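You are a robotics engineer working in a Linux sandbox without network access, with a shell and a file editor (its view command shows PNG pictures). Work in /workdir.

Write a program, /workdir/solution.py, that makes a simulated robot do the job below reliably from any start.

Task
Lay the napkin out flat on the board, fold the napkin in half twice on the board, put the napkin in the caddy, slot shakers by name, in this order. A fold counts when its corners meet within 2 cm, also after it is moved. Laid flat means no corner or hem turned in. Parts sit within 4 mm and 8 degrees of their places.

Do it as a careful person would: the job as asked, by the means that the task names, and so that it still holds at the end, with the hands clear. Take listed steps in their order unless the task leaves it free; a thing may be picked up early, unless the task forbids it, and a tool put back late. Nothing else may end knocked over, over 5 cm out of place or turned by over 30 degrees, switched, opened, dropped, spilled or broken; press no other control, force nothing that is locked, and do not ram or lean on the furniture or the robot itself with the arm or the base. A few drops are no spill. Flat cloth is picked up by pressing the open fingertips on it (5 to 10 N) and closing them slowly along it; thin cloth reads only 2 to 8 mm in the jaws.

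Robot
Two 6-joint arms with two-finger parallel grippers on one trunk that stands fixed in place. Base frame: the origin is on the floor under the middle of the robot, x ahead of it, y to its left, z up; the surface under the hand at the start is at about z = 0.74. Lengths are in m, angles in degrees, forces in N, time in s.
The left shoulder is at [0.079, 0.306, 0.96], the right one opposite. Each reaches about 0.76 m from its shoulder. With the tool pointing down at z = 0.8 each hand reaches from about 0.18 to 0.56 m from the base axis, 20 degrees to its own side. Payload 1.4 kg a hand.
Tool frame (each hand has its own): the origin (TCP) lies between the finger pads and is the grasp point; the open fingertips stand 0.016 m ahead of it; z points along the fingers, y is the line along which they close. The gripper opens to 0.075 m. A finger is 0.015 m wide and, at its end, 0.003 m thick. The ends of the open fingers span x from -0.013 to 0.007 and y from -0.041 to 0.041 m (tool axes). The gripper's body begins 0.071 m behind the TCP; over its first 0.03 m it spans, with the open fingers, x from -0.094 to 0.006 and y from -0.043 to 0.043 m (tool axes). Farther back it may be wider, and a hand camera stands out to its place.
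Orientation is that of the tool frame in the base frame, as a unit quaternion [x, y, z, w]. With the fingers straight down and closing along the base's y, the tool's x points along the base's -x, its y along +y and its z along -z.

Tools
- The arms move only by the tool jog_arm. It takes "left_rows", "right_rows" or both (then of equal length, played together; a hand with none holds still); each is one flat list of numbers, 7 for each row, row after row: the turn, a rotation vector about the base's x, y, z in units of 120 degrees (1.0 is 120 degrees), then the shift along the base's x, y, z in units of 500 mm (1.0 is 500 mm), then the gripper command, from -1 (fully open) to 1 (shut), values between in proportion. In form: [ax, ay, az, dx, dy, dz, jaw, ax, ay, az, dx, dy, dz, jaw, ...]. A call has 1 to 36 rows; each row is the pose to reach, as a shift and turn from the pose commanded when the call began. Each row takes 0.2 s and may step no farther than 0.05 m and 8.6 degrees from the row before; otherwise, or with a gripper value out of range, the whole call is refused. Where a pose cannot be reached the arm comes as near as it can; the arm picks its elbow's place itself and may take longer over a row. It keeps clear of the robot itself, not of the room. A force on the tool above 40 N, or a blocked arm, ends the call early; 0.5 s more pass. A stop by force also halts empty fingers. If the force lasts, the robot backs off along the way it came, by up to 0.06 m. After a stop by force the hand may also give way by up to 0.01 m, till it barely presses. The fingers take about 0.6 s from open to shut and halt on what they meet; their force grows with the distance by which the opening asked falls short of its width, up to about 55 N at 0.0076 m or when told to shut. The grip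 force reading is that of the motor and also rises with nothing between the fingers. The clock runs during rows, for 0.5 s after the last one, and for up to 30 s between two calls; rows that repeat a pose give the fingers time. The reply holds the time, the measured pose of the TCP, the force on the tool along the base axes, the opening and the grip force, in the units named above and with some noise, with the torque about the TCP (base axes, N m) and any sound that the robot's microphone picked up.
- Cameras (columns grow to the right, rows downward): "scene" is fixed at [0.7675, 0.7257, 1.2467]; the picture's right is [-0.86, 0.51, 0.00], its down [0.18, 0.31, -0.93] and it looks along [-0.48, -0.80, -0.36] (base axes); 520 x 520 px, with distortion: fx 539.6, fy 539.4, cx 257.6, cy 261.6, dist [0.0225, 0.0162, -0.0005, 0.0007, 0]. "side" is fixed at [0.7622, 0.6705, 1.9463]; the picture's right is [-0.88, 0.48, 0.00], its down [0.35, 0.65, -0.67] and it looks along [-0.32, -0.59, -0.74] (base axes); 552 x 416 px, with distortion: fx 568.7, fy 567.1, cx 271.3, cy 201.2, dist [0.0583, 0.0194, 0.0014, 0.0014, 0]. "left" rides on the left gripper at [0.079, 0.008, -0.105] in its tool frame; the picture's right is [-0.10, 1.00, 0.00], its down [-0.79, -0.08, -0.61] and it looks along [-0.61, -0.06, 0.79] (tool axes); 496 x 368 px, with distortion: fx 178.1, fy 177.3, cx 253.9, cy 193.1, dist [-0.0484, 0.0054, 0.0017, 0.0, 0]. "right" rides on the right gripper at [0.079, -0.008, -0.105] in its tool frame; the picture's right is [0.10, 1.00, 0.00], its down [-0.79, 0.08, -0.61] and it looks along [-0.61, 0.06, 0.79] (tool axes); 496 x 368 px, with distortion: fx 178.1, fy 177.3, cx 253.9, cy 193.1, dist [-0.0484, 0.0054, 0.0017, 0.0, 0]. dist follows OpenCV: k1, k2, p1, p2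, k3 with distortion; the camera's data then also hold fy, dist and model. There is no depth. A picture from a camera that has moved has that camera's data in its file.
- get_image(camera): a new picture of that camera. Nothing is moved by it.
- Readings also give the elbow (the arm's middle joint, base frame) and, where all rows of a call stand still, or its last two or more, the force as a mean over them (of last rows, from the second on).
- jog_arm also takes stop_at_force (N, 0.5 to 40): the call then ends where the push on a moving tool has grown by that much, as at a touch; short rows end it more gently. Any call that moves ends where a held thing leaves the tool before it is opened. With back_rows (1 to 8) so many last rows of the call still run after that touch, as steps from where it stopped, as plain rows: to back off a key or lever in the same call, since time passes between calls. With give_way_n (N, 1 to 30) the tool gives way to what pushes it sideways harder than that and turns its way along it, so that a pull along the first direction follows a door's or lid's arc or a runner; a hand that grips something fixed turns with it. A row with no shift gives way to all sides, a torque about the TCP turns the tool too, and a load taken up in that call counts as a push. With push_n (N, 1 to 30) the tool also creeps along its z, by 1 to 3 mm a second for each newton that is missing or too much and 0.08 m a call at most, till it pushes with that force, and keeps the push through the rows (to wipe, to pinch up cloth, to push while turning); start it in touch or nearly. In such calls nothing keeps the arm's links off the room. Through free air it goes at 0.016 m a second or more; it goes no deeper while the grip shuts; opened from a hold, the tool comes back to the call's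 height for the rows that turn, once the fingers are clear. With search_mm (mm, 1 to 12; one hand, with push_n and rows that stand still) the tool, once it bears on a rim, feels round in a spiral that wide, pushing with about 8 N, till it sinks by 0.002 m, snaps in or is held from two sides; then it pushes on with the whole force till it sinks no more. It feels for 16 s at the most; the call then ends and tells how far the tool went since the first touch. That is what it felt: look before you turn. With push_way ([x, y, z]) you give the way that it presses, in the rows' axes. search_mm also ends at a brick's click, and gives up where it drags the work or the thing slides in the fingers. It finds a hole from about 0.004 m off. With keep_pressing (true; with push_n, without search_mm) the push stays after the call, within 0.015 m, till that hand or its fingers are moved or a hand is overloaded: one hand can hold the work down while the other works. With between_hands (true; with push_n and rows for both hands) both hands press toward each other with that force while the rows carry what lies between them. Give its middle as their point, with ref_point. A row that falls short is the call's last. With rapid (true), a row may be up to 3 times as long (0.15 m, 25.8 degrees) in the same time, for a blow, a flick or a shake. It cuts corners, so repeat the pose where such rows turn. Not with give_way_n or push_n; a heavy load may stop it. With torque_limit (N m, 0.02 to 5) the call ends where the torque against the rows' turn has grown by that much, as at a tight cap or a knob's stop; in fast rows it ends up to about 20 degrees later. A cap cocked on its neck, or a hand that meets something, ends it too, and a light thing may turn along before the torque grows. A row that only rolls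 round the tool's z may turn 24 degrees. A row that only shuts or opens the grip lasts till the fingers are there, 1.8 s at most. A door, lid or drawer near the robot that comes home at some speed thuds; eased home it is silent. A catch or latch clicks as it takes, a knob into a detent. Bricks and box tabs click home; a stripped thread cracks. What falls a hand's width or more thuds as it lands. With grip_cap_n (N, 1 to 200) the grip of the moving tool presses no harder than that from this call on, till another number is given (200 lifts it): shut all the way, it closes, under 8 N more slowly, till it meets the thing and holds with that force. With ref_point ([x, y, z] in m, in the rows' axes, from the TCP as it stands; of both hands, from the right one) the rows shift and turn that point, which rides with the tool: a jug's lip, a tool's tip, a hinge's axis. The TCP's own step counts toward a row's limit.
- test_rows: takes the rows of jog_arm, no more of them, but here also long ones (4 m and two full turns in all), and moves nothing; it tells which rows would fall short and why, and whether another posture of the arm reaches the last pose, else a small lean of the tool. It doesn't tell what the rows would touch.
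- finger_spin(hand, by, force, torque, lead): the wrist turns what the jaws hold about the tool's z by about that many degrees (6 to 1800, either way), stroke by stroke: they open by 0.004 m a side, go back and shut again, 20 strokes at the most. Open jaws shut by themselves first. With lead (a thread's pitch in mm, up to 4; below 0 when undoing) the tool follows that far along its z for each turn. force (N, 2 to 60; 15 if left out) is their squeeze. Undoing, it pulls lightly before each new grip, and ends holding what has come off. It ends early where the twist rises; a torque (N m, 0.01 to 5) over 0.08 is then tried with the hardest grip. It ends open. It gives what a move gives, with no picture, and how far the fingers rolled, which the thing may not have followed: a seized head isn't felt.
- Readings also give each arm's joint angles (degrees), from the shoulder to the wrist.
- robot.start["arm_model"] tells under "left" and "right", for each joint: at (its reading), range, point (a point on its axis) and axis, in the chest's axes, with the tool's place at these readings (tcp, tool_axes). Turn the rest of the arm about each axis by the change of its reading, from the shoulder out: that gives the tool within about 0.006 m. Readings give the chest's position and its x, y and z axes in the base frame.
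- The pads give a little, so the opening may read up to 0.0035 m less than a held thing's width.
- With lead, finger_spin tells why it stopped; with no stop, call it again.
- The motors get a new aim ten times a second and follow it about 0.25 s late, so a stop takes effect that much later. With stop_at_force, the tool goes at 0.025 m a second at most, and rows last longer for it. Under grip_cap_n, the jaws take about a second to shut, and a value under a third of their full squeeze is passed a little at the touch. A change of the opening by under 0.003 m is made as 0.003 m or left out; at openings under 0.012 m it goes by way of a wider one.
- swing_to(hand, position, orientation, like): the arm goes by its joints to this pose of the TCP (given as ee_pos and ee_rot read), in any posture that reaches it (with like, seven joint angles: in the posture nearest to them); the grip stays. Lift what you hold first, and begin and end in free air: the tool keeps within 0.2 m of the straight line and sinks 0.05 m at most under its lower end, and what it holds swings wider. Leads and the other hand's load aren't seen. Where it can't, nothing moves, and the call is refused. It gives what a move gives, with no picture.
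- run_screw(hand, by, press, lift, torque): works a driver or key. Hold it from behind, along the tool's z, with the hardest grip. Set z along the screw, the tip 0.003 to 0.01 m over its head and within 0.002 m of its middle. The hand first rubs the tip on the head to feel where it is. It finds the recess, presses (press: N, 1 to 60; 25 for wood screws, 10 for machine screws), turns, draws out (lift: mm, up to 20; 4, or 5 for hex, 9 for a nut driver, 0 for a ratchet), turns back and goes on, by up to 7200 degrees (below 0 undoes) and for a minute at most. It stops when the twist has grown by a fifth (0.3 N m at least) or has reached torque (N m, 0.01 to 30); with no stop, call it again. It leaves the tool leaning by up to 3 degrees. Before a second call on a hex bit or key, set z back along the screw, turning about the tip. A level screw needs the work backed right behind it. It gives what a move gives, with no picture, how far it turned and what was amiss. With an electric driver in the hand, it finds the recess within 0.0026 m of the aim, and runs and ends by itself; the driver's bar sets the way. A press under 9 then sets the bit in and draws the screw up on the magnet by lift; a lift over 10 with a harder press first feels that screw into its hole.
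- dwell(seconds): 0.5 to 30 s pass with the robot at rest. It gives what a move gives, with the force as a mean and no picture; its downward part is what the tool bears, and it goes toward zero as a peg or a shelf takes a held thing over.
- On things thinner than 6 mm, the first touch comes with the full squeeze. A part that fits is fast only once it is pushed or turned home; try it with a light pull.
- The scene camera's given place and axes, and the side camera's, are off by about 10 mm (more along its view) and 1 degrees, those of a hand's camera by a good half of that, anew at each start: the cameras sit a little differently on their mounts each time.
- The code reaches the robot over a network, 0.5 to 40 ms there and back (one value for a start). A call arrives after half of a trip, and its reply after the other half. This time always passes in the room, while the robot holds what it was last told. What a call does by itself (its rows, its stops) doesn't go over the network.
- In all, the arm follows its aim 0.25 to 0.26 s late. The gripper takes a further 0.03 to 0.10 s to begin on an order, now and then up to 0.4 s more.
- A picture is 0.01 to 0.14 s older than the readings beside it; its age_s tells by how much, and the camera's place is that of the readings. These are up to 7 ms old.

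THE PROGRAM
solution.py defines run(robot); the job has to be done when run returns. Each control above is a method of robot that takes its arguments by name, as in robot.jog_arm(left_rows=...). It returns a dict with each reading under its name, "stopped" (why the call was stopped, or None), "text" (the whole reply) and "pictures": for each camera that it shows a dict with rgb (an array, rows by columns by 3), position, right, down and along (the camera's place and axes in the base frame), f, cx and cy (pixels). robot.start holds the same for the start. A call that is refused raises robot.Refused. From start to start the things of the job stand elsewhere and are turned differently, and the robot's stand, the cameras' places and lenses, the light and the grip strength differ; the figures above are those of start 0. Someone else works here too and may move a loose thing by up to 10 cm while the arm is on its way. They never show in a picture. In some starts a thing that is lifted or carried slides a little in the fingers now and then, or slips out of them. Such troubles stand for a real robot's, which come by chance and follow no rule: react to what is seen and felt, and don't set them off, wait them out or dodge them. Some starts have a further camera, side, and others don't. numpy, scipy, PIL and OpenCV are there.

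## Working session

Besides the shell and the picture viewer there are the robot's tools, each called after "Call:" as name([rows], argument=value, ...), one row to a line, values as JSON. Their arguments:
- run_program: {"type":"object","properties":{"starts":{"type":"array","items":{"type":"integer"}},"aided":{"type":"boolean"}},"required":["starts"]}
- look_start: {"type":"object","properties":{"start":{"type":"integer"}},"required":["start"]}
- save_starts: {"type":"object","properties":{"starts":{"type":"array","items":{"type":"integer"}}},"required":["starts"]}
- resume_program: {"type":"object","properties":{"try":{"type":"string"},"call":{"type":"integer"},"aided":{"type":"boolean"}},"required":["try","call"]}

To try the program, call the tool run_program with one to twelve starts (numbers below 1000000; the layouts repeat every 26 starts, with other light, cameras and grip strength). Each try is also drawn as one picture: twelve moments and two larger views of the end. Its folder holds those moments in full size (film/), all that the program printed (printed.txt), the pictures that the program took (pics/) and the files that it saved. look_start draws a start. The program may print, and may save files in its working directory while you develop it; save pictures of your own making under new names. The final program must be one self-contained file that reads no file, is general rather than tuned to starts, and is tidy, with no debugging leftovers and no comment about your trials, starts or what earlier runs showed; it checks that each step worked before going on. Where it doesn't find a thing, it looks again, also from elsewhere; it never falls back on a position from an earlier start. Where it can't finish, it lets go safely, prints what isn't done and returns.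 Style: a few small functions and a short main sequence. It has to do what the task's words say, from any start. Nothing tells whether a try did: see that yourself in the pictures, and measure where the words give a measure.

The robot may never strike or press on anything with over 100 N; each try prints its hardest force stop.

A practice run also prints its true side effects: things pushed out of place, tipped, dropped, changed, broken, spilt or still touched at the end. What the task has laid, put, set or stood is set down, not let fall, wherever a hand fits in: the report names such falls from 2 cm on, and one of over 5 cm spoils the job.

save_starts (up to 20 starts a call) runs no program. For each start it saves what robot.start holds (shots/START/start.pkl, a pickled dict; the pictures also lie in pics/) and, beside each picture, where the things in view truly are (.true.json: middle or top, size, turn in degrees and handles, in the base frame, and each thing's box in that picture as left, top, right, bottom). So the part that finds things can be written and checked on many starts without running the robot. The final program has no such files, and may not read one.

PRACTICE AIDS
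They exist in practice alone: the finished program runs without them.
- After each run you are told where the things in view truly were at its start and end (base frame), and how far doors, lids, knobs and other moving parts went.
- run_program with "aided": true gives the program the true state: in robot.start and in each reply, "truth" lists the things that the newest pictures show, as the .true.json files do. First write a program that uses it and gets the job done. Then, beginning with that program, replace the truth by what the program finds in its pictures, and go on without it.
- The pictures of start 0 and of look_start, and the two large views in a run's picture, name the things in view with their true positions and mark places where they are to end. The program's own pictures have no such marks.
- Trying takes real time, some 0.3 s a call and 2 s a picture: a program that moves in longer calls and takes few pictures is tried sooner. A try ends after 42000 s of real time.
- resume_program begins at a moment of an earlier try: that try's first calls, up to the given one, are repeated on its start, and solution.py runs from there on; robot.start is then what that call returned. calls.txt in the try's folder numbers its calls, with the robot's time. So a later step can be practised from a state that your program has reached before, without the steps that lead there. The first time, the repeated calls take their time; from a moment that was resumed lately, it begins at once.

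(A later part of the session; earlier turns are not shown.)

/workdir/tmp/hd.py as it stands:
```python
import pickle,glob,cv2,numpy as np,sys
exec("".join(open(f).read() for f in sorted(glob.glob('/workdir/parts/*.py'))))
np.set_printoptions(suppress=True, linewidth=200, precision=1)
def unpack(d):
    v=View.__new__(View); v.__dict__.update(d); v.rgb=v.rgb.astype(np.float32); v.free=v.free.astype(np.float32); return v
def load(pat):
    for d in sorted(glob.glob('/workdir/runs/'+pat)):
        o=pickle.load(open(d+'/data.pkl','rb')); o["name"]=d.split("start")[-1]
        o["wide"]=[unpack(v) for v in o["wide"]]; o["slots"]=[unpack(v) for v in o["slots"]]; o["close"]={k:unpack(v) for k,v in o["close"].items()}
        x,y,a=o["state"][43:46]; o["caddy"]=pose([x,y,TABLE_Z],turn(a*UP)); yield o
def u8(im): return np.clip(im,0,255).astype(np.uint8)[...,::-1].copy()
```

```bash
cd /workdir; cat tmp/rep.py tmp/tab2.py tmp/reach.py; cat exp/p5.py exp/p6.py | head -150
```

```text
import sys,glob,cv2,numpy as np,re
# usage: rep.py run 'logregex' 'pat,pat' width rows_per_start(last n pictures) [starts]
run,rx,pats,w=sys.argv[1],sys.argv[2],sys.argv[3],int(sys.argv[4]); per=int(sys.argv[5]) if len(sys.argv)>5 else 1
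ds=sorted((d for r in run.split(',') for d in glob.glob('/workdir/runs/%s_*'%r)),key=lambda d:(d.split('/')[-1][:3],int(d.split('start')[-1])))
if len(sys.argv)>6: ds=[d for d in ds if d.split('start')[-1] in sys.argv[6].split(',')]
rows=[]
for d in ds:
    s=d.split('start')[-1]
    if rx:
        for l in open(d+'/log.txt'):
            if re.search(rx,l): print(s,re.sub(r', ',',',l.rstrip().split('] ',1)[-1])[:210])
    ims=[]
    for p in pats.split(',') if pats else []:
        fs=sorted(glob.glob(d+'/s[0-9]*_'+p+'.png')); im=cv2.imread(fs[-1]) if fs else np.zeros((w,w,3),np.uint8)
        im=cv2.resize(im,(w,w),interpolation=cv2.INTER_AREA); cv2.putText(im,s+' '+p,(3,12),0,0.42,(0,255,255),1); ims.append(im)
    if ims: rows.append(np.hstack(ims))
if rows:
    while len(rows)%per: rows.append(rows[0]*0)
    cv2.imwrite('/workdir/tmp/m.png',np.vstack([np.hstack(rows[i:i+per]) for i in range(0,len(rows),per)]))
import sys,glob,re,numpy as np,ast
run=sys.argv[1]; rx=sys.argv[2]
for d in sorted(glob.glob('/workdir/runs/%s_*'%run),key=lambda d:int(d.split('start')[-1])):
    L=open(d+'/log.txt').read().split('\n'); s=d.split('start')[-1]
    V=[l.split(' V ')[1] for l in L if ' V ' in l]
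    print(s,re.sub(r"[' ]","",V[0]) if V else '','gaps',' '.join('/'.join(re.findall(r'\], (0\.\d+)\)',l)) for l in L if '] pick' in l),'closed',[float(l.split()[-1]) for l in L if '] closed' in l]); out=[]
    for l in L:
        m=re.search(r'[=#](%s) (\[\[.*?\]\])'%rx,l)
        if m:
            t=m.group(1); C=np.array(ast.literal_eval(m.group(2))); f=lambda v:'(%s)'%','.join(map(str,v))
            if np.linalg.norm(C[0]-C[1])>170 and np.linalg.norm(C[3]-C[2])>170: out.append('%s R%s L%s'%(t,f(C[3]-C[0]),f(C[2]-C[1])))
            else: o=C[1]*[1,1,0]; out.append('%s 2%s 0%s 3%s z%d S%d'%(t,f(C[2]-o),f(C[0]-o),f(C[3]-o),C[1][2],max(np.linalg.norm(a-b) for a in C for b in C)))
    print('    '+' | '.join(out))
exec(open('/workdir/tmp/hd.py').read())
import json,time
PAR = dict(d1=0.027, d2=0.032, slope2=0.002, spring=0.9, h=0.012, path=[(-0.09, 0.335), (-0.065, 0.3), (0.005, 0.255), (0.13, 0.14), (0.09, 0.13), (0.04, 0.1)], carry=[(-0.06, 0.12, 0.049), (-0.01, 0.01, 0.034), (0.09, -0.09, 0.014)])
class R0: pass
def lean(rig,h,T):
    E=rig.eased(h,T); a=int(round(np.degrees(np.linalg.norm(rotvec_of(E[:3,:3]@T[:3,:3].T))))); return ("%d"%a)+("" if rig.reaches(h,E) else "!")
for s in map(int,sys.argv[1:]):
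    r=R0(); r.start=pickle.load(open(f'/workdir/shots/{s}/start.pkl','rb')); rig=Rig(r); T={}
    for f in glob.glob(f'/workdir/shots/{s}/pics/*.true.json'):
        for t in json.load(open(f))['things']: T.setdefault(t['name'],t)
    c=np.array(T['caddy'].get('top',T['caddy'].get('centre'))); c[0]+=0.036*('top' in T['caddy']); b=T['board'].get('top',T['board'].get('centre'))
    rig.world.reset("board",b); rig.world.reset("caddy",c); print("==",s,b[:2])
    for width in (0.318,0.159):
        place=hem_place(rig, width, 0.35 if width < 0.2 else 0.32)
        mid=place_on_board(rig,0.328,(0.42,0))[:3,3]-0.159*AHEAD if width>0.2 else hem_place(rig,width,0.28); mid[0]=max(mid[0],0.255)
        C={h:mid+side_of(h)*width/2*LEFT for h in HANDS}; hem=hem_frame(C); out=[]
        for h in HANDS:
            p=corner_pinch(rig,h,C[h],hem,width<0.2); P=p.pose(rig,h); R=P[:3,:3]; G=pose(side_of(h)*width/2*LEFT+0.9*(p.first-C[h])*[1,1,0]-R@TIP,R)
            out.append("%s h%d t%d e%s: "%(h[0],p.heading,round(np.degrees(np.arccos(-R[2,2]))),lean(rig,h,P))+" ".join(lean(rig,h,shifted(G,place+[x,0,z])) for x,z in PAR["path"]+[(0,0.012)]))
        print("  ",(place*1000).round()[:2]," | ".join(out))
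    t0=time.time(); out=[]
    for j,n in enumerate(NAMES):
        top=at_height(T[n+" shaker"]["centre"],0.826); goal=slot_top(rig,SLOT_FEET[j]); rt=relay_top(rig)
        d=[least_tilt(rig,h,[top,goal],27) for h in HANDS]
        out.append("%s"%d if any(x is not None for x in d) else "%s>%s"%([least_tilt(rig,h,[top,rt]) for h in HANDS][0],least_tilt(rig,rig.nearer(goal),[rt,goal])))
    print("  "," ".join(out),"%.0fs"%(time.time()-t0))
def first_pinch(rig, hand, corner, hem, V):
    side = side_of(hand); kind, d, inset = V[hand[0]]
    if kind == "diag": return hem_pinch(corner, hem[:3, :3] @ direction(180 - 45 * side), d, 45 * side, 0)
    if kind == "side": return hem_pinch(corner + inset * hem[:3, 0], side * hem[:3, 1], d, 0, 0)
    if kind == "near": return hem_pinch(corner - inset * side * hem[:3, 1], -hem[:3, 0], d, 90 * side if V.get("out") else -90 * side, 0)
    if kind == "ridge":
        m = corner + inset * (hem[:3, :3] @ direction(-45 * side)); a = hem[:3, :3] @ direction(45 * side)
        return Pinch(m - d / 2 * a, m + d / 2 * a, -45 * side)
def fold1(rig, napkin, V):
    TAG[0] = "fold1"
    corners = {"left": napkin.corners[1], "right": napkin.corners[2]}
    hem = hem_frame(corners); width = NAPKIN_SIDE
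    pinches = {hand: first_pinch(rig, hand, corner, hem, V) for hand, corner in corners.items()}
    if pick_up(rig, pinches):
        grips = {}
        for hand, pinch in pinches.items():
            held = pinch.middle + pinch.drift * pinch.bite
            inset = (held - corners[hand]) @ hem[:3, :3] * [1, 1, 0]
            corners[hand] = side_of(hand) * width / 2 * LEFT
            R = hem[:3, :3].T @ rig.tool(hand)[:3, :3]
            grips[hand] = pose(corners[hand] + inset - R @ TIP, R)
        if drape(rig, grips, width):
            for step in ([0.008, 0, 0.05], [0, 0, V.get("h1", 0.014)]):
                below = lower_corners(rig)
                hem = hem_frame(below)
                targets = {hand: pose(below[hand] + step, hem[:3, :3]) @ shifted(T, -corners[hand]) for hand, T in grips.items()}
                rig.go(targets, 0.06)
            rig.settle(targets); probe("placed")
    if V.get("wide1"): rig.grip(dict.fromkeys(HANDS, 0.075), rows=2); rig.grip(dict.fromkeys(HANDS, 0.075), rows=2)
    let_go(rig, pinches)
def fold2(rig, strip, V):
    TAG[0] = "fold2"; d, h = V.get("d", 0.045), V.get("h", 0.015); C = strip.corners
    start = strip.side_middle(2) if V.get("f") is None else strip.outline[np.linalg.norm(strip.outline - (C[2] + V["f"] * (C[3] - C[2])), axis=1).argmin()]
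    out = np.cross(unit(C[3] - C[2]), UP); along = unit(C[0] - C[1]); onward = np.cross(UP, along)
    end = C[1] + np.linalg.norm(start - C[2]) * along
    hand = min(HANDS, key=lambda hand: max(rig.distance(hand, start), rig.distance(hand, end)))
    pinch = hem_pinch(start, out, d, 0, V.get("slope", 0.004))
    if pick_up(rig, {hand: pinch}):
        snap2("held", hand); probe("held")
        a, b = at_height(pinch.first, BOARD_Z), end - (d - V.get("dy", 0)) * onward; mid, L = (a + b) / 2, (b - a) / 2
        h0, h1 = pinch.heading, heading_of(along)
        P = lambda t: leaned(tool_pose(mid - L * np.cos(t) + (h + V.get("k", 0.9) * np.linalg.norm(L) * np.sin(t)) * UP, h0 + (h1 - h0) * t / np.pi), along * np.radians(V.get("end", 0)) * t / np.pi)
        rig.go({hand: [P(t) for t in np.radians([20, 45, 70, 90, 115, 140, 165, 180])]}, 0.1); rig.settle({hand: rig.eased(hand, P(np.pi))}, 0.002)
        probe("down"); snap2("down", hand)
        rig.grip({hand: 0.075}, rows=V.get("rows", 4)); snap2("open", hand); probe("open")
    else: rig.grip({hand: 0.075}, rows=4)
    rig.rise([hand], CLEAR_Z, 0.1)
D27 = ("diag", 0.027, 0)
def both(*p): return dict(l=p, r=p)
VARIANTS = [dict(l=D27, r=("diag", 0.042, 0), d=0.045),
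            dict(l=("diag", 0.042, 0), r=("diag", 0.056, 0), d=0.045, h=0.025),
            dict(l=D27, r=("diag", 0.018, 0), d=0.035),
            dict(both("side", 0.03, 0.015), d=0.055),
            dict(both("side", 0.045, 0.015), d=0.045, h=0.035),
            dict(both("near", 0.045, 0.015), d=0.065, slope=0.005),
            dict(both("near", 0.045, 0.045), d=0.045, rows=1),
            dict(both("near", 0.03, 0.03), d=0.045, rows=10),
            dict(both("ridge", 0.05, 0.025), d=0.045, end=-25),
            dict(both("ridge", 0.04, 0.04), d=0.045, end=25),
            dict(both("side", 0.045, 0.035), d=0.028, slope=0.003),
            dict(l=D27, r=D27, wide1=1, h1=0.03, d=0.045, k=0.6)]
def experiment(robot):
    V = VARIANTS[(START // 26 - 1) % len(VARIANTS)]; log("V", V); CAP[0] = 330
    rig = Rig(robot); survey(rig); RIG[:] = [rig]
    n = lay_flat(rig); log("FLAT")
    n = push_away(rig, n); fold1(rig, n, V); TAG[0] = "strip"; n = see_napkin(rig); result(rig, "strip")
    fold2(rig, n, V); TAG[0] = "square"; n = see_napkin(rig); result(rig, "square")
def first_pinch(rig, hand, corner, hem, V):
    side = side_of(hand); kind, d, inset = V.get(hand[0], ("diag", 0.027, 0))
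    if kind == "diag": return hem_pinch(corner, hem[:3, :3] @ direction(180 - 45 * side + inset * side), d, 45 * side, 0)
    if kind == "ridge":
        m = corner + inset * (hem[:3, :3] @ direction(-45 * side)); a = hem[:3, :3] @ direction(45 * side)
        return Pinch(m - d / 2 * a, m + d / 2 * a, -45 * side)
def fold1(rig, napkin, V):
    TAG[0] = "fold1"
    corners = {"left": napkin.corners[1], "right": napkin.corners[2]}
    hem = hem_frame(corners); width = NAPKIN_SIDE
    pinches = {hand: first_pinch(rig, hand, corner, hem, V) for hand, corner in corners.items()}
    if pick_up(rig, pinches):
        grips = {}; probe("lifted"); snap2("lifted", "right")
        for hand, pinch in pinches.items():
            held = pinch.middle + pinch.drift * pinch.bite
            inset = (held - corners[hand]) @ hem[:3, :3] * [1, 1, 0]
            R = hem[:3, :3].T @ rig.tool(hand)[:3, :3]
            grips[hand] = pose(inset - R @ TIP, R)
        place = hem_place(rig, width, 0.32) + 0.01 * AHEAD
        paths = {hand: [shifted(rig.tool(hand), [0.04, 0, 0.15])] + [shifted(T, place + [x, side_of(hand) * width / 2, z - (apply(T, TIP)[0] - 0.019) * (z > 0.2)])
                 for x, z in [(-0.09, 0.335), (-0.065, 0.3), (0.005, 0.255), (0.13, 0.14), (0.11, 0.125)]] for hand, T in grips.items()}
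        rig.go(paths, 0.1)
        for steps in ([(0.07, 0.105), (0.035, 0.07)], [(0.015, 0.035), (0, V.get("h1", 0.014))]):
            below = lower_corners(rig); hem = hem_frame(below)
            log("below", [((below[h] - board_top(rig)[:3, 3])[:2] * 1000).round() for h in HANDS], "place", ((place - board_top(rig)[:3, 3]) * 1000).round()); 
            paths = {hand: [pose(below[hand], hem[:3, :3]) @ shifted(T, [x, 0, z]) for x, z in steps] for hand, T in grips.items()}
            rig.go(paths, 0.06)
        rig.settle({hand: path[-1] for hand, path in paths.items()}); probe("placed"); snap2("placed", "right")
    let_go(rig, pinches)
def fold2(rig, strip, V):
    TAG[0] = "fold2"; d, h = V.get("d", 0.03), V.get("h", 0.014); C = strip.corners
    start = strip.outline[np.linalg.norm(strip.outline - (C[2] + V.get("f", 0.5) * (C[3] - C[2])), axis=1).argmin()]
    out = np.cross(unit(C[3] - C[2]), UP); along = unit(C[0] - C[1]); onward = np.cross(UP, along)
    reach = np.linalg.norm(start - C[2]) - 0.006; end = C[1] + reach * along
    hand = min(HANDS, key=lambda hand: max(rig.distance(hand, start), rig.distance(hand, end)))
    pinch = hem_pinch(start, out, d, 0, V.get("slope", 0.003))
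    if pick_up(rig, {hand: pinch}):
        snap2("held", hand); probe("held")
        a, h0, h1 = at_height(pinch.first, BOARD_Z), pinch.heading, heading_of(along)
        def P(t):
            b = end - (d + 0.012) * onward; mid, L = (a + b) / 2, (b - a) / 2
            return leaned(tool_pose(mid - L * np.cos(t) + (h + V.get("k", 0.65) * np.linalg.norm(L) * np.sin(t)) * UP, h0 + (h1 - h0) * t / np.pi), along * np.radians(V.get("end", 0)) * t / np.pi)
        rig.go({hand: [P(t) for t in np.radians([20, 45, 70, 90, 105])]}, 0.1)
        seen = napkin_on_board(rig, [rig.look(hand)]).farthest(direction(135)); log("moved", ((seen - C[1]) * 1000).round()); end = seen + reach * along
        rig.go({hand: [P(t) for t in np.radians([120, 140, 165, 180])]}, 0.1); rig.settle({hand: rig.eased(hand, P(np.pi))}, 0.002)
        probe("down"); snap2("down", hand)
        if V.get("sweep"):
            rig.jog({hand: [(np.r_[onward * (o / 2 + s), 0, 0, 0], o) for o, s in [(0.015, 0), (0.03, 0), (0.045, 0), (0.055, 0.005)] + [(0.055, x) for x in np.linspace(0.015, d + 0.022, 6)]]})
        else: rig.grip({hand: 0.075}, rows=3)
        snap2("open", hand); probe("open")
    else: rig.grip({hand: 0.075}, rows=4)
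    rig.rise([hand], CLEAR_Z, 0.1)
def pat(rig, point, way, V):
    hand = rig.nearer(point); rig.openings[hand] = 0.0
    rig.travel({hand: tool_pose(point - 0.04 * way + 0.03 * UP, 0)}); T = {hand: tool_pose(point - 0.035 * way + 0.012 * UP, 0)}; rig.go(T, 0.08); rig.settle(T)
    T = {hand: tool_pose(point + 0.011 * UP, 0)}; rig.go(T, 0.05); rig.settle(T); probe("swept")
    rig.grip({hand: 0.0}, rows=7, **pressing(4)); snap2("pat", hand); probe("pat")
    rig.rise([hand], BOARD_Z + 0.05, 0.08)
VARIANTS = [dict(r=("diag", 0.018, 0), d=0.035),
            dict(r=("diag", 0.022, 0), d=0.03),
            dict(r=("diag", 0.014, 0), d=0.025),
            dict(r=("ridge", 0.045, 0.012), d=0.035, sweep=1),
            dict(r=("ridge", 0.05, 0.025), d=0.03, sweep=1),
            dict(r=("ridge", 0.04, 0.04), d=0.025, sweep=1),
            dict(r=("diag", 0.018, 0), d=0.035, end=-30),
            dict(r=("diag", 0.022, 25), d=0.03, end=-30),
            dict(r=("diag", 0.022, -25), d=0.03, f=0.35),
            dict(r=("ridge", 0.06, 0.02), d=0.03, f=0.65),
            dict(r=("diag", 0.014, 0), d=0.045, sweep=1),
            dict(r=("diag", 0.033, 0), d=0.03, h=0.03)]
def experiment(robot):
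    V = VARIANTS[(START // 26 - 1) % len(VARIANTS)]; log("V", V); CAP[0] = 250
    rig = Rig(robot); survey(rig); RIG[:] = [rig]
    n = lay_flat(rig); log("FLAT"); CAP[0] = 330
    n = push_away(rig, n); fold1(rig, n, V); TAG[0] = "strip"; n = see_napkin(rig); result(rig, "strip")
    fold2(rig, n, V); TAG[0] = "square"; n = see_napkin(rig); result(rig, "square")
    pat(rig, n.corners[1] + [0.014, -0.008, 0], LEFT, V); result(rig, "pat1")
    pat(rig, n.side_middle(0) + [0.02, -0.008, 0], LEFT, V); TAG[0] = "patted"; n = see_napkin(rig); result(rig, "pat2")
```

```bash
cd /workdir; for d in runs/092_* runs/094_*; do echo "== $d"; grep -E '=fold|=strip|=square|#placed|pick |=caddy|=turn' $d/log.txt | sed 's/, /,/g' | cut -c1-200; done | head -90
```

```text
== runs/092_start11
[174 244s] pick False [('l','t0',[-58,245],0.0389),('r','t0',[83,43],0.0389)]
[179 249s] =strip [[149,-146,1],[158,175,1],[-155,192,1],[-168,-123,1]] pairs [[317,-23,0],[313,-17,0]] spread 454 open 0.99 top 6
[237 341s] =turned [[137,-67,2],[163,181,1],[-151,216,-4],[-147,-37,1]] pairs [[-26,-248,1],[-4,253,-5]] spread 403 open 0.73 top 29
[247 356s] pick True [('l','t20',[-7,-3],0.0022),('r','t20',[-3,2],0.0019)]
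[258 370s] #placed [[-191,-79,1],[-197,228,-8],[-170,231,5],[-152,-67,5]] tips [[-154,209,8],[-151,-52,10]] [0.0022,0.0019]
[265 380s] =square [[-192,-79,1],[-196,230,-8],[-174,230,-5],[-165,-66,2]] pairs [[-27,-13,-1],[-22,0,-3]] spread 309 open 0.5 top 14
== runs/092_start12
[66 92s] pick False [('l','t0',[-67,326],0.039),('r','t0',[76,50],0.039)]
[71 96s] =strip [[157,-144,1],[163,173,1],[-154,184,1],[-156,-126,1]] pairs [[-6,-317,0],[2,310,0]] spread 452 open 0.97 top 8
[82 114s] =turned [[-1,-101,1],[175,74,1],[-69,212,-21],[-172,93,1]] pairs [[-176,-175,0],[103,119,-22]] spread 347 open 0.61 top 36
[92 129s] pick True [('l','t20',[4,-16],0.002),('r','t20',[5,-5],0.0018)]
[106 147s] #placed [[-145,-25,8],[-174,-15,1],[-164,209,-4],[-126,207,4]] tips [[-126,191,7],[-142,-12,9]] [0.002,0.0017]
[114 157s] =square [[-150,-24,1],[-172,-19,1],[-182,196,1],[-149,185,4]] pairs [[22,-5,0],[-33,11,-3]] spread 222 open 0.43 top 37
== runs/092_start4
[140 187s] pick True [('l','t0',[-1,1],0.0022),('r','t0',[-3,-1],0.0019)]
[154 200s] #placed [[65,-135,2],[34,183,1],[-42,153,10],[-24,-115,8]] tips [[-37,157,9],[-25,-115,9]] [0.0022,0.0019]
[161 211s] =strip [[63,-133,3],[33,184,1],[-52,169,4],[-38,-116,9]] pairs [[101,-17,-6],[85,15,-3]] spread 323 open 0.35 top 21
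[186 249s] =turned [[-65,24,3],[240,60,-21],[237,143,-18],[-50,125,9]] pairs [[-15,-101,-6],[3,-83,-3]] spread 325 open 0.34 top 21
[187 254s] pick False [('l','t20',[-33,37],0.0445),('r','t20',[-22,-16],0.0442)]
[193 261s] =square [[-65,24,3],[240,60,-21],[237,143,-18],[-50,126,9]] pairs [[-15,-102,-6],[3,-83,-3]] spread 325 open 0.34 top 21
== runs/092_start7
[174 250s] pick True [('l','t0',[-4,3],0.0019),('r','t0',[-2,-2],0.0021)]
[187 265s] #placed [[-127,-169,1],[-136,150,1],[-104,132,8],[-100,-144,9]] tips [[-110,133,10],[-98,-144,9]] [0.0019,0.0021]
[194 276s] =strip [[-127,-170,1],[-136,148,1],[-125,147,2],[-107,-152,2]] pairs [[-20,-18,-1],[-11,1,-1]] spread 318 open 0.51 top 14
[217 318s] =turned [[-102,111,1],[176,86,1],[174,75,2],[-90,87,1]] pairs [[-12,24,0],[2,11,-1]] spread 279 open 0.49 top 29
[224 331s] pick True [('l','t20',[-5,0],0.0023),('r','t20',[-3,0],0.0027)]
[236 345s] #placed [[-87,68,18],[-148,51,7],[-131,53,5],[-85,42,30]] tips [[-89,56,23],[-78,-78,24]] [0.0023,0.0027]
[244 355s] =square [[-114,58,4],[-148,52,8],[-131,53,5],[-110,38,16]] pairs [[-4,20,-12],[-17,-1,3]] spread 41 open 0.28 top 27
== runs/094_start10
[148 186s] pick True [('l','t0',[-3,1],0.0016),('r','t0',[-1,-3],0.0016)]
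[166 204s] #placed [[-107,-187,1],[-131,128,1],[-107,112,11],[-84,-167,12]] tips [[-108,113,14],[-87,-165,13]] [0.0016,0.0016]
[173 213s] =strip [[-107,-187,1],[-131,128,1],[-136,122,11],[-93,-178,2]] pairs [[-14,-9,-1],[5,6,-10]] spread 316 open 0.53 top 14
[209 269s] =turned [[-101,192,1],[148,184,1],[141,193,1],[-94,177,2]] pairs [[-7,15,-1],[7,-9,0]] spread 249 open 0.47 top 30
[219 284s] pick True [('l','t24',[-5,-7],0.0023),('r','t24',[-3,0],0.0023)]
[237 302s] #placed [[-70,153,15],[-112,119,1],[-82,143,1],[-58,143,28]] tips [[-58,145,16],[38,60,11]] [0.0023,0.0023]
[245 313s] =square [[-65,118,9],[-104,108,1],[-78,133,1],[-53,122,18]] pairs [[-12,-4,-9],[-26,-25,0]] spread 55 open 0.24 top 34
[254 325s] pick True [('r','t13',[10,0],0.0023)]
[263 347s] =caddy [[-83,-332,-14],[-130,-322,-11],[-121,-311,-15],[-87,-334,-14]] pairs [[4,2,0],[-9,-11,4]] spread 48 open 0.24 top 16
== runs/094_start12
[118 163s] pick True [('l','t0',[-6,-3],0.0017),('r','t0',[-6,1],0.0017)]
[136 180s] #placed [[-154,-157,1],[-174,157,1],[-148,128,5],[-132,-139,7]] tips [[-149,130,7],[-134,-136,8]] [0.0016,0.0017]
[143 189s] =strip [[-155,-157,1],[-174,157,1],[-158,138,2],[-139,-147,2]] pairs [[-16,-10,-1],[-16,19,-1]] spread 314 open 0.49 top 23
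[200 280s] =turned [[-131,191,1],[180,128,1],[157,124,2],[-122,179,2]] pairs [[-9,12,-1],[23,4,-1]] spread 317 open 0.47 top 30
[210 294s] pick True [('l','t24',[2,-10],0.0025),('r','t24',[1,4],0.0023)]
[227 313s] #placed [[-129,103,10],[-186,83,1],[-163,112,6],[-125,93,18]] tips [[-123,93,13],[-87,-9,9]] [0.0025,0.0023]
[234 322s] =square [[-145,106,5],[-188,82,1],[-166,112,6],[-138,95,12]] pairs [[-7,11,-7],[-22,-30,-5]] spread 52 open 0.22 top 34
[242 334s] pick True [('r','t5',[12,-4],0.002)]
[251 350s] =caddy [[-73,-328,-7],[-119,-310,-15],[-91,-298,-10],[-72,-340,-2]] pairs [[-1,12,-5],[-28,-12,-5]] spread 57 open 0.25 top 16
== runs/094_start13
[121 155s] pick True [('l','t0',[-4,-3],0.0014),('r','t0',[-6,-2],0.0014)]
[139 173s] #placed [[-122,-163,1],[-145,153,1],[-124,136,12],[-104,-145,12]] tips [[-122,137,15],[-105,-144,14]] [0.0014,0.0014]
[147 183s] =strip [[-121,-163,1],[-145,153,1],[-149,150,1],[-112,-152,2]] pairs [[-9,-11,-1],[4,3,0]] spread 317 open 0.53 top 14
[170 219s] =turned [[-136,185,1],[151,170,1],[145,182,1],[-128,174,2]] pairs [[-8,11,-1],[6,-12,0]] spread 287 open 0.5 top 23
[180 234s] pick True [('l','t24',[2,-9],0.0029),('r','t24',[-2,2],0.0022)]
[198 251s] #placed [[-53,166,16],[-116,125,1],[-80,176,7],[-53,149,30]] tips [[-52,162,17],[-41,32,14]] [0.0029,0.0018]
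[205 261s] =square [[-95,148,1],[-115,123,1],[-81,175,6],[-91,134,15]] pairs [[-14,-27,-5],[-24,-11,-14]] spread 62 open 0.27 top 28
[213 273s] pick True [('r','t5',[8,-7],0.0018)]
[222 289s] =caddy [[-82,-302,-13],[-95,-309,-15],[-49,-271,-10],[-68,-320,-6]] pairs [[13,7,2],[19,49,-4]] spread 59 open 0.28 top 11
== runs/094_start14
[243 311s] pick False [('l','t0',[-6,1],0.0),('r','t0',[-6,-2],0.0024)]
[250 320s] =strip [[174,-175,3],[164,141,1],[-154,137,1],[-127,-165,1]] pairs [[301,-10,2],[318,4,0]] spread 452 open 0.98 top 10
[309 411s] =turned [[69,-235,-21],[178,-177,1],[194,-8,0],[-105,-36,1]] pairs [[-109,-58,-22],[299,28,-1]] spread 316 open 0.56 top 26
[319 427s] pick True [('l','t24',[-6,-3],0.0027),('r','t24',[-4,4],0.0027)]
[337 446s] #placed [[-68,-219,-18],[-106,-129,3],[-37,-32,4],[-9,-38,21]] tips [[-11,-51,19],[-34,-186,20]] [0.0027,0.0027]
[344 456s] =square [[-67,-218,-18],[-106,-128,3],[-37,-32,1],[-54,-33,5]] pairs [[39,-90,-21],[17,1,-4]] spread 190 open 0.29 top 47
[353 470s] pick False [('r','t10',[9,1],0.0)]
[359 478s] =caddy [[-66,-219,-19],[-104,-125,5],[-34,-31,2],[-51,-30,6]] pairs [[38,-94,-24],[17,-1,-4]] spread 192 open 0.29 top 44
== runs/094_start2
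[77 114s] pick True [('l','t0',[-2,1],0.0021),('r','t0',[-1,0],0.0019)]
[95 132s] #placed [[-162,-173,1],[-144,142,1],[-118,133,5],[-141,-158,20]] tips [[-129,123,19],[-142,-158,19]] [0.0021,0.0019]
[102 140s] =strip [[-162,-174,1],[-144,142,1],[-158,137,2],[-160,-163,2]] pairs [[-2,-11,-1],[14,5,-1]] spread 316 open 0.52 top 18
[161 258s] =turned [[-199,-97,1],[3,89,1],[-28,79,1],[-120,-41,1]] pairs [[-79,-56,0],[31,10,0]] spread 275 open 0.45 top 30
[162 263s] pick False [('l','t45',[-6,-11],0.0443),('r','t24',[-31,-85],0.0439)]
[167 268s] =square [[-199,-97,1],[3,89,1],[-28,79,1],[-120,-41,1]] pairs [[-79,-56,0],[31,10,0]] spread 275 open 0.45 top 30
[176 282s] pick True [('r','t16',[13,0],0.0019)]
[184 296s] =caddy [[-185,-400,11],[-51,-247,-13],[-77,-265,-15],[-123,-344,-15]] pairs [[-62,-56,26],[26,18,2]] spread 204 open 0.37 top 23
== runs/094_start21
[243 325s] pick True [('l','t0',[-2,4],0.0016),('r','t0',[-2,1],0.0018)]
[260 341s] #placed [[-44,-150,1],[-45,166,1],[-23,149,5],[-23,-132,7]] tips [[-24,146,8],[-25,-131,8]] [0.0016,0.0018]
[267 350s] =strip [[-44,-150,1],[-47,166,1],[-49,165,4],[-31,-139,2]] pairs [[-13,-11,-1],[2,1,-3]] spread 316 open 0.52 top 15
[290 386s] =turned [[-56,161,1],[254,125,-21],[254,130,-21],[-45,150,2]] pairs [[-11,11,-1],[0,-5,0]] spread 313 open 0.51 top 14
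[300 401s] pick True [('l','t24',[-3,-6],0.0023),('r','t24',[-2,8],0.0028)]
[318 419s] #placed [[33,84,5],[-16,74,7],[1,92,6],[34,72,18]] tips [[36,78,7],[48,-49,9]] [0.0023,0.0026]
[326 430s] =square [[8,43,4],[-24,47,4],[-2,79,8],[1,20,11]] pairs [[7,23,-7],[-22,-32,-4]] spread 59 open 0.27 top 26
[335 442s] pick True [('r','t5',[7,-6],0.0025)]
[343 456s] =caddy [[-38,-300,-13],[-69,-277,-11],[-44,-253,-8],[-49,-315,-11]] pairs [[11,15,-2],[-25,-24,-3]] spread 62 open 0.28 top 11
== runs/094_start5
[147 194s] pick True [('l','t0',[-7,2],0.0017),('r','t15',[3,8],0.0022)]
[165 212s] #placed [[-93,-174,1],[-52,142,1],[-37,120,16],[-62,-180,21]] tips [[-38,120,19],[-58,-168,20]] [0.0017,0.0022]
```

```bash
cd /workdir; python3 - <<'E'
import glob,cv2,numpy as np
rows=[]
for s in (2,5,7,10,12,13):
    fs=sorted(glob.glob('runs/094_start%d/s*.png'%s)); names=[f.split('_',2)[-1][:-4] for f in fs]
    i=max(k for k,n in enumerate(names) if n.endswith('slide')) if any(n.endswith('slide') for n in names) else 0
    sel=[f for f in fs[i:] if 'pressed' not in f]
    pick=[sel[0]]+[f for f in sel if f.endswith('_pstep.png')][-3:][:1]+[f for f in sel if f.endswith('pplaced.png')][-1:]+[f for f in sel if f.endswith('_fold.png')][-1:]+[f for f in sel if 'caddy' in f][-1:]
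    ims=[cv2.resize(cv2.imread(f),(280,280)) for f in pick]
    while len(ims)<5: ims.append(ims[0]*0)
    cv2.putText(ims[0],str(s),(3,14),0,0.5,(0,255,255),1); rows.append(np.hstack(ims))
cv2.imwrite('tmp/m.png',np.vstack(rows))
E
```

```text
(no output)
```

View /workdir/tmp/m.png

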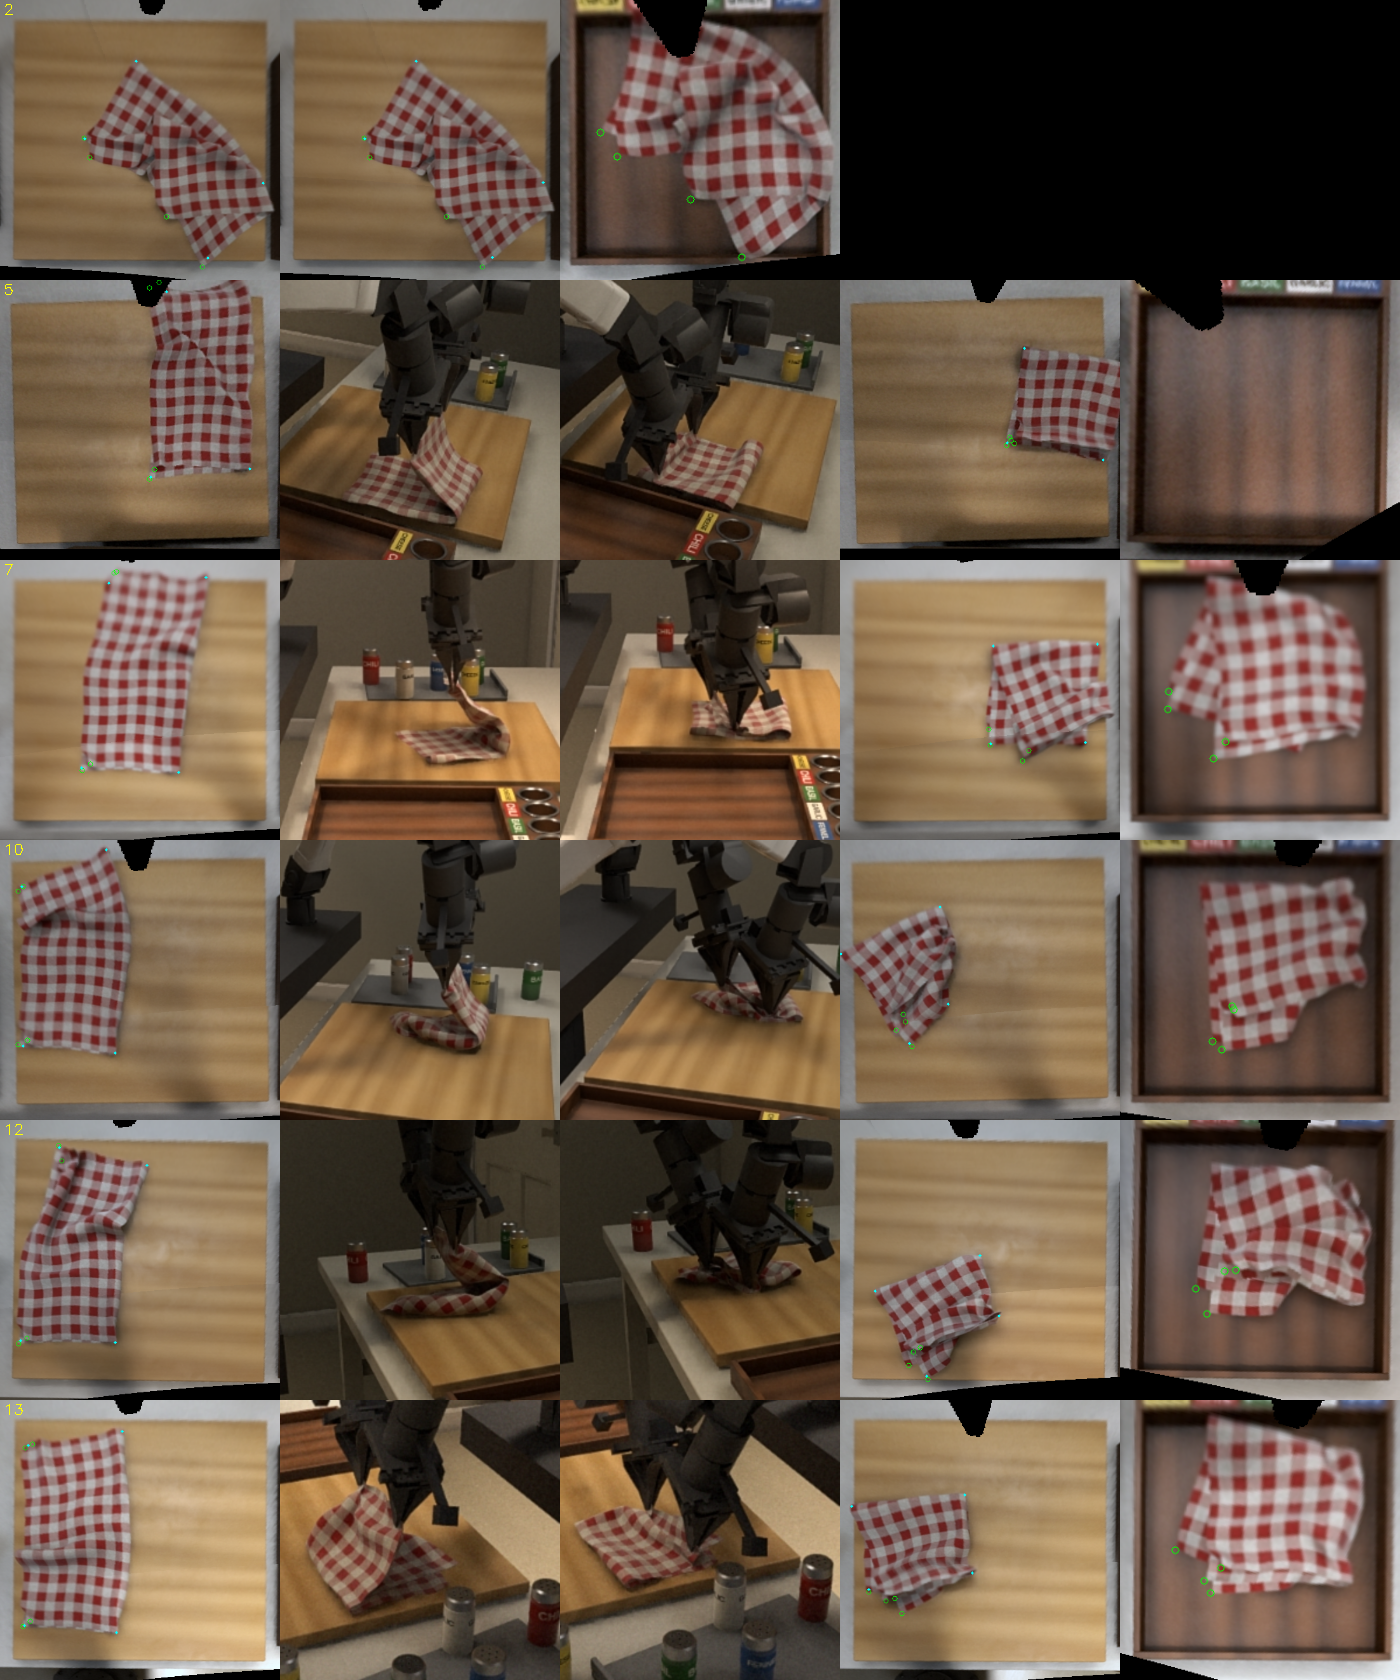

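```bash
cd /workdir; python3 tmp/tab2.py 102 'placed|strip' | grep -v '^[0-9]' | cut -c1-150; python3 tmp/tab2.py 103 'placed\w|strip' | cut -c1-170; grep -h '#placed' runs/102_*/log.txt | cut -c1-200; sed -n 1,30p exp/p10.py
```

```text
    placed R(-16,12,30) L(21,-21,9) | strip R(-17,3,19) L(-3,-10,0)
    placed R(5,5,14) L(17,-22,9) | strip R(6,5,1) L(-2,-9,0)
    placed R(11,16,22) L(17,-22,6) | strip R(11,2,7) L(-6,-15,0)
    placed R(5,5,12) L(15,-22,9) | strip R(7,4,1) L(1,-11,11)
    placed R(2,7,25) L(19,-17,10) | strip R(-5,3,8) L(-6,-15,0)
    placed R(27,21,27) L(115,-38,8) | strip R(11,47,1) L(110,-1,0)
    placed R(6,89,14) L(24,-21,8) | strip R(23,98,19) L(2,-4,1)
    placed R(5,4,16) L(14,-24,10) | strip R(4,8,1) L(-5,-7,0)
    
    placed R(11,3,13) L(15,-28,9) | strip R(10,-1,1) L(-7,-13,0)
    
    placed R(-1,6,28) L(18,-21,9) | strip R(-9,1,7) L(3,-14,1)
1588 {order:abcde,f:0.38} gaps 0.0017/0.0022 closed [0.0067, 0.0031]
    placedr R(3,-2,22) L(26,-31,22) | placedl R(-14,13,2) L(16,-17,4) | strip R(-15,14,2) L(-1,-1,5)
1614 {order:bcdef,f:0.38,pre:0.042,p:{first:left}} gaps 0.0015/0.0019 closed [0.008, 0.0038]
    placedl R(8,11,40) L(17,-20,7) | placedr R(-1,7,27) L(-18,-22,0) | strip R(-2,-5,9) L(-22,-24,0)
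1640 {order:cdefa,f:0.38,p:{inset:0.026,bite:0.056}} gaps 0.0018/0.0025 closed [0.0076, 0.0067, 0.0041]
    placedr R(18,23,29) L(29,-32,27) | placedl R(-5,12,17) L(19,-19,7) | strip R(-5,13,17) L(10,-7,4)
1666 {order:defab,f:0.38,pre:0.042} gaps 0.0017/0.002 closed [0.0082, 0.0037]
    placedr R(-4,0,17) L(31,-33,28) | placedl R(-20,10,6) L(21,-19,9) | strip R(-18,10,6) L(4,-2,1)
1692 {order:efabc,f:0.38,p:{first:left}} gaps 0.0017/0.0021 closed [0.0082, 0.0034]
    placedl R(12,12,32) L(18,-20,6) | placedr R(7,4,13) L(-12,-14,0) | strip R(7,1,1) L(-12,-14,0)
1718 {order:fabcd,f:0.38,pre:0.042,p:{inset:0.026,bite:0.056}} gaps 0.0017/0.002 closed [0.0087, 0.0075, 0.0072]
    placedr R(7,-6,12) L(31,-32,29) | placedl R(-1,3,3) L(22,-20,7) | strip R(-1,3,3) L(11,-8,1)
1744 {order:abcde,f:0.45} gaps 0.0017/0.002 closed [0.0029]
    placedr R(-4,0,12) L(33,-26,28) | placedl R(-9,19,3) L(22,-21,8) | strip R(-9,19,3) L(5,-13,3)
1770 {order:bcdef,f:0.45,pre:0.042,p:{first:left}} gaps 0.0016/0.0022 closed [0.008, 0.0083, 0.0045]
    placedl R(13,14,46) L(19,-21,9) | placedr R(9,9,25) L(-12,-13,0) | strip R(9,-1,10) L(-12,-13,0)
1796 {order:cdefa,f:0.45,p:{inset:0.026,bite:0.056}} gaps  closed []
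    
1822 {order:defab,f:0.45,pre:0.042} gaps 0.0019/0.0019 closed [0.0089, 0.0089, 0.0074]
    placedr R(13,6,26) L(29,-32,27) | placedl R(10,2,10) L(16,-24,9) | strip R(10,3,10) L(-5,-8,0)
1848 {order:efabc,f:0.45,p:{first:left}} gaps 0.0017/0.0022 closed [0.0081, 0.0028]
    placedl R(12,12,34) L(18,-20,9) | placedr R(7,5,14) L(-12,-13,0) | strip R(7,1,1) L(-13,-14,0)
1874 {order:fabcd,f:0.45,pre:0.042,p:{inset:0.026,bite:0.056}} gaps 0.0015/0.0026 closed [0.0029]
    placedr R(22,25,28) L(28,-29,25) | placedl R(3,15,20) L(18,-15,6) | strip R(1,16,20) L(9,-3,1)
[89 131s] #placed [[-84, -176, 1], [-130, 132, 1], [-109, 111, 10], [-100, -164, 31]] tips [[-112, 113, 13], [-95, -161, 13]] [0.0016, 0.0018]
[84 128s] #placed [[-126, -155, 1], [-120, 160, 1], [-103, 138, 10], [-121, -150, 15]] tips [[-104, 140, 13], [-114, -145, 12]] [0.0016, 0.0022]
[87 126s] #placed [[-123, -164, 1], [-120, 153, 1], [-103, 131, 7], [-112, -148, 23]] tips [[-104, 133, 13], [-113, -152, 11]] [0.0016, 0.0024]
[82 123s] #placed [[-129, -146, 1], [-117, 167, 1], [-102, 145, 10], [-124, -141, 13]] tips [[-103, 146, 12], [-118, -139, 12]] [0.0016, 0.0016]
[88 130s] #placed [[-106, -195, 1], [-130, 120, 1], [-111, 103, 11], [-104, -188, 26]] tips [[-113, 106, 13], [-95, -182, 12]] [0.0015, 0.0023]
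[92 131s] #placed [[-166, -185, 1], [-107, 130, 1], [8, 92, 9], [-139, -164, 28]] tips [[9, 97, 10], [-130, -167, 11]] [0.0018, 0.002]
[87 130s] #placed [[-122, -163, 5], [-143, 150, 1], [-119, 129, 9], [-116, -74, 19]] tips [[-123, 131, 12], [-109, -67, 12]] [0.0016, 0.0022]
[81 122s] #placed [[-143, -155, 1], [-128, 163, 1], [-114, 139, 11], [-138, -151, 17]] tips [[-115, 142, 13], [-128, -145, 13]] [0.0016, 0.002]
[82 124s] #placed [[-140, -148, 1], [-117, 165, 1], [-102, 137, 10], [-129, -145, 14]] tips [[-105, 138, 12], [-122, -140, 12]] [0.0018, 0.0021]
[88 127s] #placed [[-82, -179, 1], [-108, 133, 1], [-90, 112, 10], [-83, -173, 29]] tips [[-91, 115, 12], [-76, -171, 12]] [0.0018, 0.0021]
def close_on(rig, hand, pinch, force, step):
    rig.grip({hand: pinch.bite}, rows=7, **pressing(force))
    steps = np.r_[np.linspace(1, 0, int(pinch.bite / step) + 1), 0, 0, 0]
    if rig.jog({hand: pinch.rows(pinch.bite * steps)}, **pressing(force)): rig.grip({hand: 0.0}, rows=3)
def ridge(rig, hand, pinch, V):
    board = board_top(rig); T = pinch.pose(rig, hand); rig.openings[hand] = pinch.bite
    rig.travel({hand: shifted(T, 0.05 * UP)}); rig.look(hand)
    above = {hand: shifted(board_top(rig) @ np.linalg.inv(board) @ T, 0.013 * UP)}
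    rig.go(above, 0.1); rig.settle(above); probe("above")
    close_on(rig, hand, pinch, V.get("force", 7), V.get("step", 0.0042)); log("closed", rig.gap(hand), "tilt", round(np.degrees(np.arccos(-T[2, 2]))))
    snap2("shut", hand); probe("shut")
    if rig.gap(hand) > 0.0048 or V.get("twice"):
        rig.grip({hand: V.get("twice", 0.03)}, rows=4); close_on(rig, hand, Pinch(pinch.middle - V.get("twice", 0.03) / 2 * pinch.across, pinch.middle + V.get("twice", 0.03) / 2 * pinch.across, 0), 7, 0.0042); log("closed again", rig.gap(hand)); probe("shut2")
    rig.rise([hand], BOARD_Z + 0.024, 0.05)
    return holds_cloth(rig, [hand])
def fold_middle(rig, n, V):
    C = n.corners; bite = V.get("bite", 0.075)
    near, far = (C[1] + C[2]) / 2, (C[0] + C[3]) / 2; along = unit(C[1] - C[2] + C[0] - C[3]); inward = np.cross(along, UP); f = V.get("f", 0.42)
    centre = (near + far) / 2 + (f - 0.5) * ((far - near) @ inward) * inward
    goal = onto_board(rig, centre - 0.12 * along, 0.05); way = -along
    hand = min(HANDS, key=lambda hand: max(rig.distance(hand, p) for p in (centre + 0.06 * along, goal)))
    pinch = Pinch(centre - bite / 2 * along, centre + bite / 2 * along, 0); log("centre", ((centre - board_top(rig)[:3, 3]) * 1000).round(), hand)
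    if not ridge(rig, hand, pinch, V): return let_go(rig, {hand: pinch})
    probe("held2"); snap2("held2", hand)
    L = NAPKIN_SIDE / 2 - bite / 2; extra = V.get("extra", 0.04); h = V.get("h", 0.01); R = rig.tool(hand)[:3, :3]
    P = lambda at: pose(at - R @ TIP, R)
    land = goal - (L + extra) * way
    rig.go({hand: [P(at) for at in (centre + 0.08 * UP, centre + (L + 0.03) * UP, land - 0.03 * way + (L + 0.035) * UP)]}, 0.1); probe("top2")
    steps = [(0, L), (0.07, L - 0.045), (L + 0.005, 0.025), (L + 0.02, h + 0.002), (L + extra, h)]
    rig.go({hand: [P(land + s * way + z * UP) for s, z in steps]}, V.get("speed", 0.12)); probe("down2"); snap2("down2", hand)
```

```bash
cd /workdir; python3 tmp/rep.py 102 '' 'strip' 400 4
```

```text
(no output)
```

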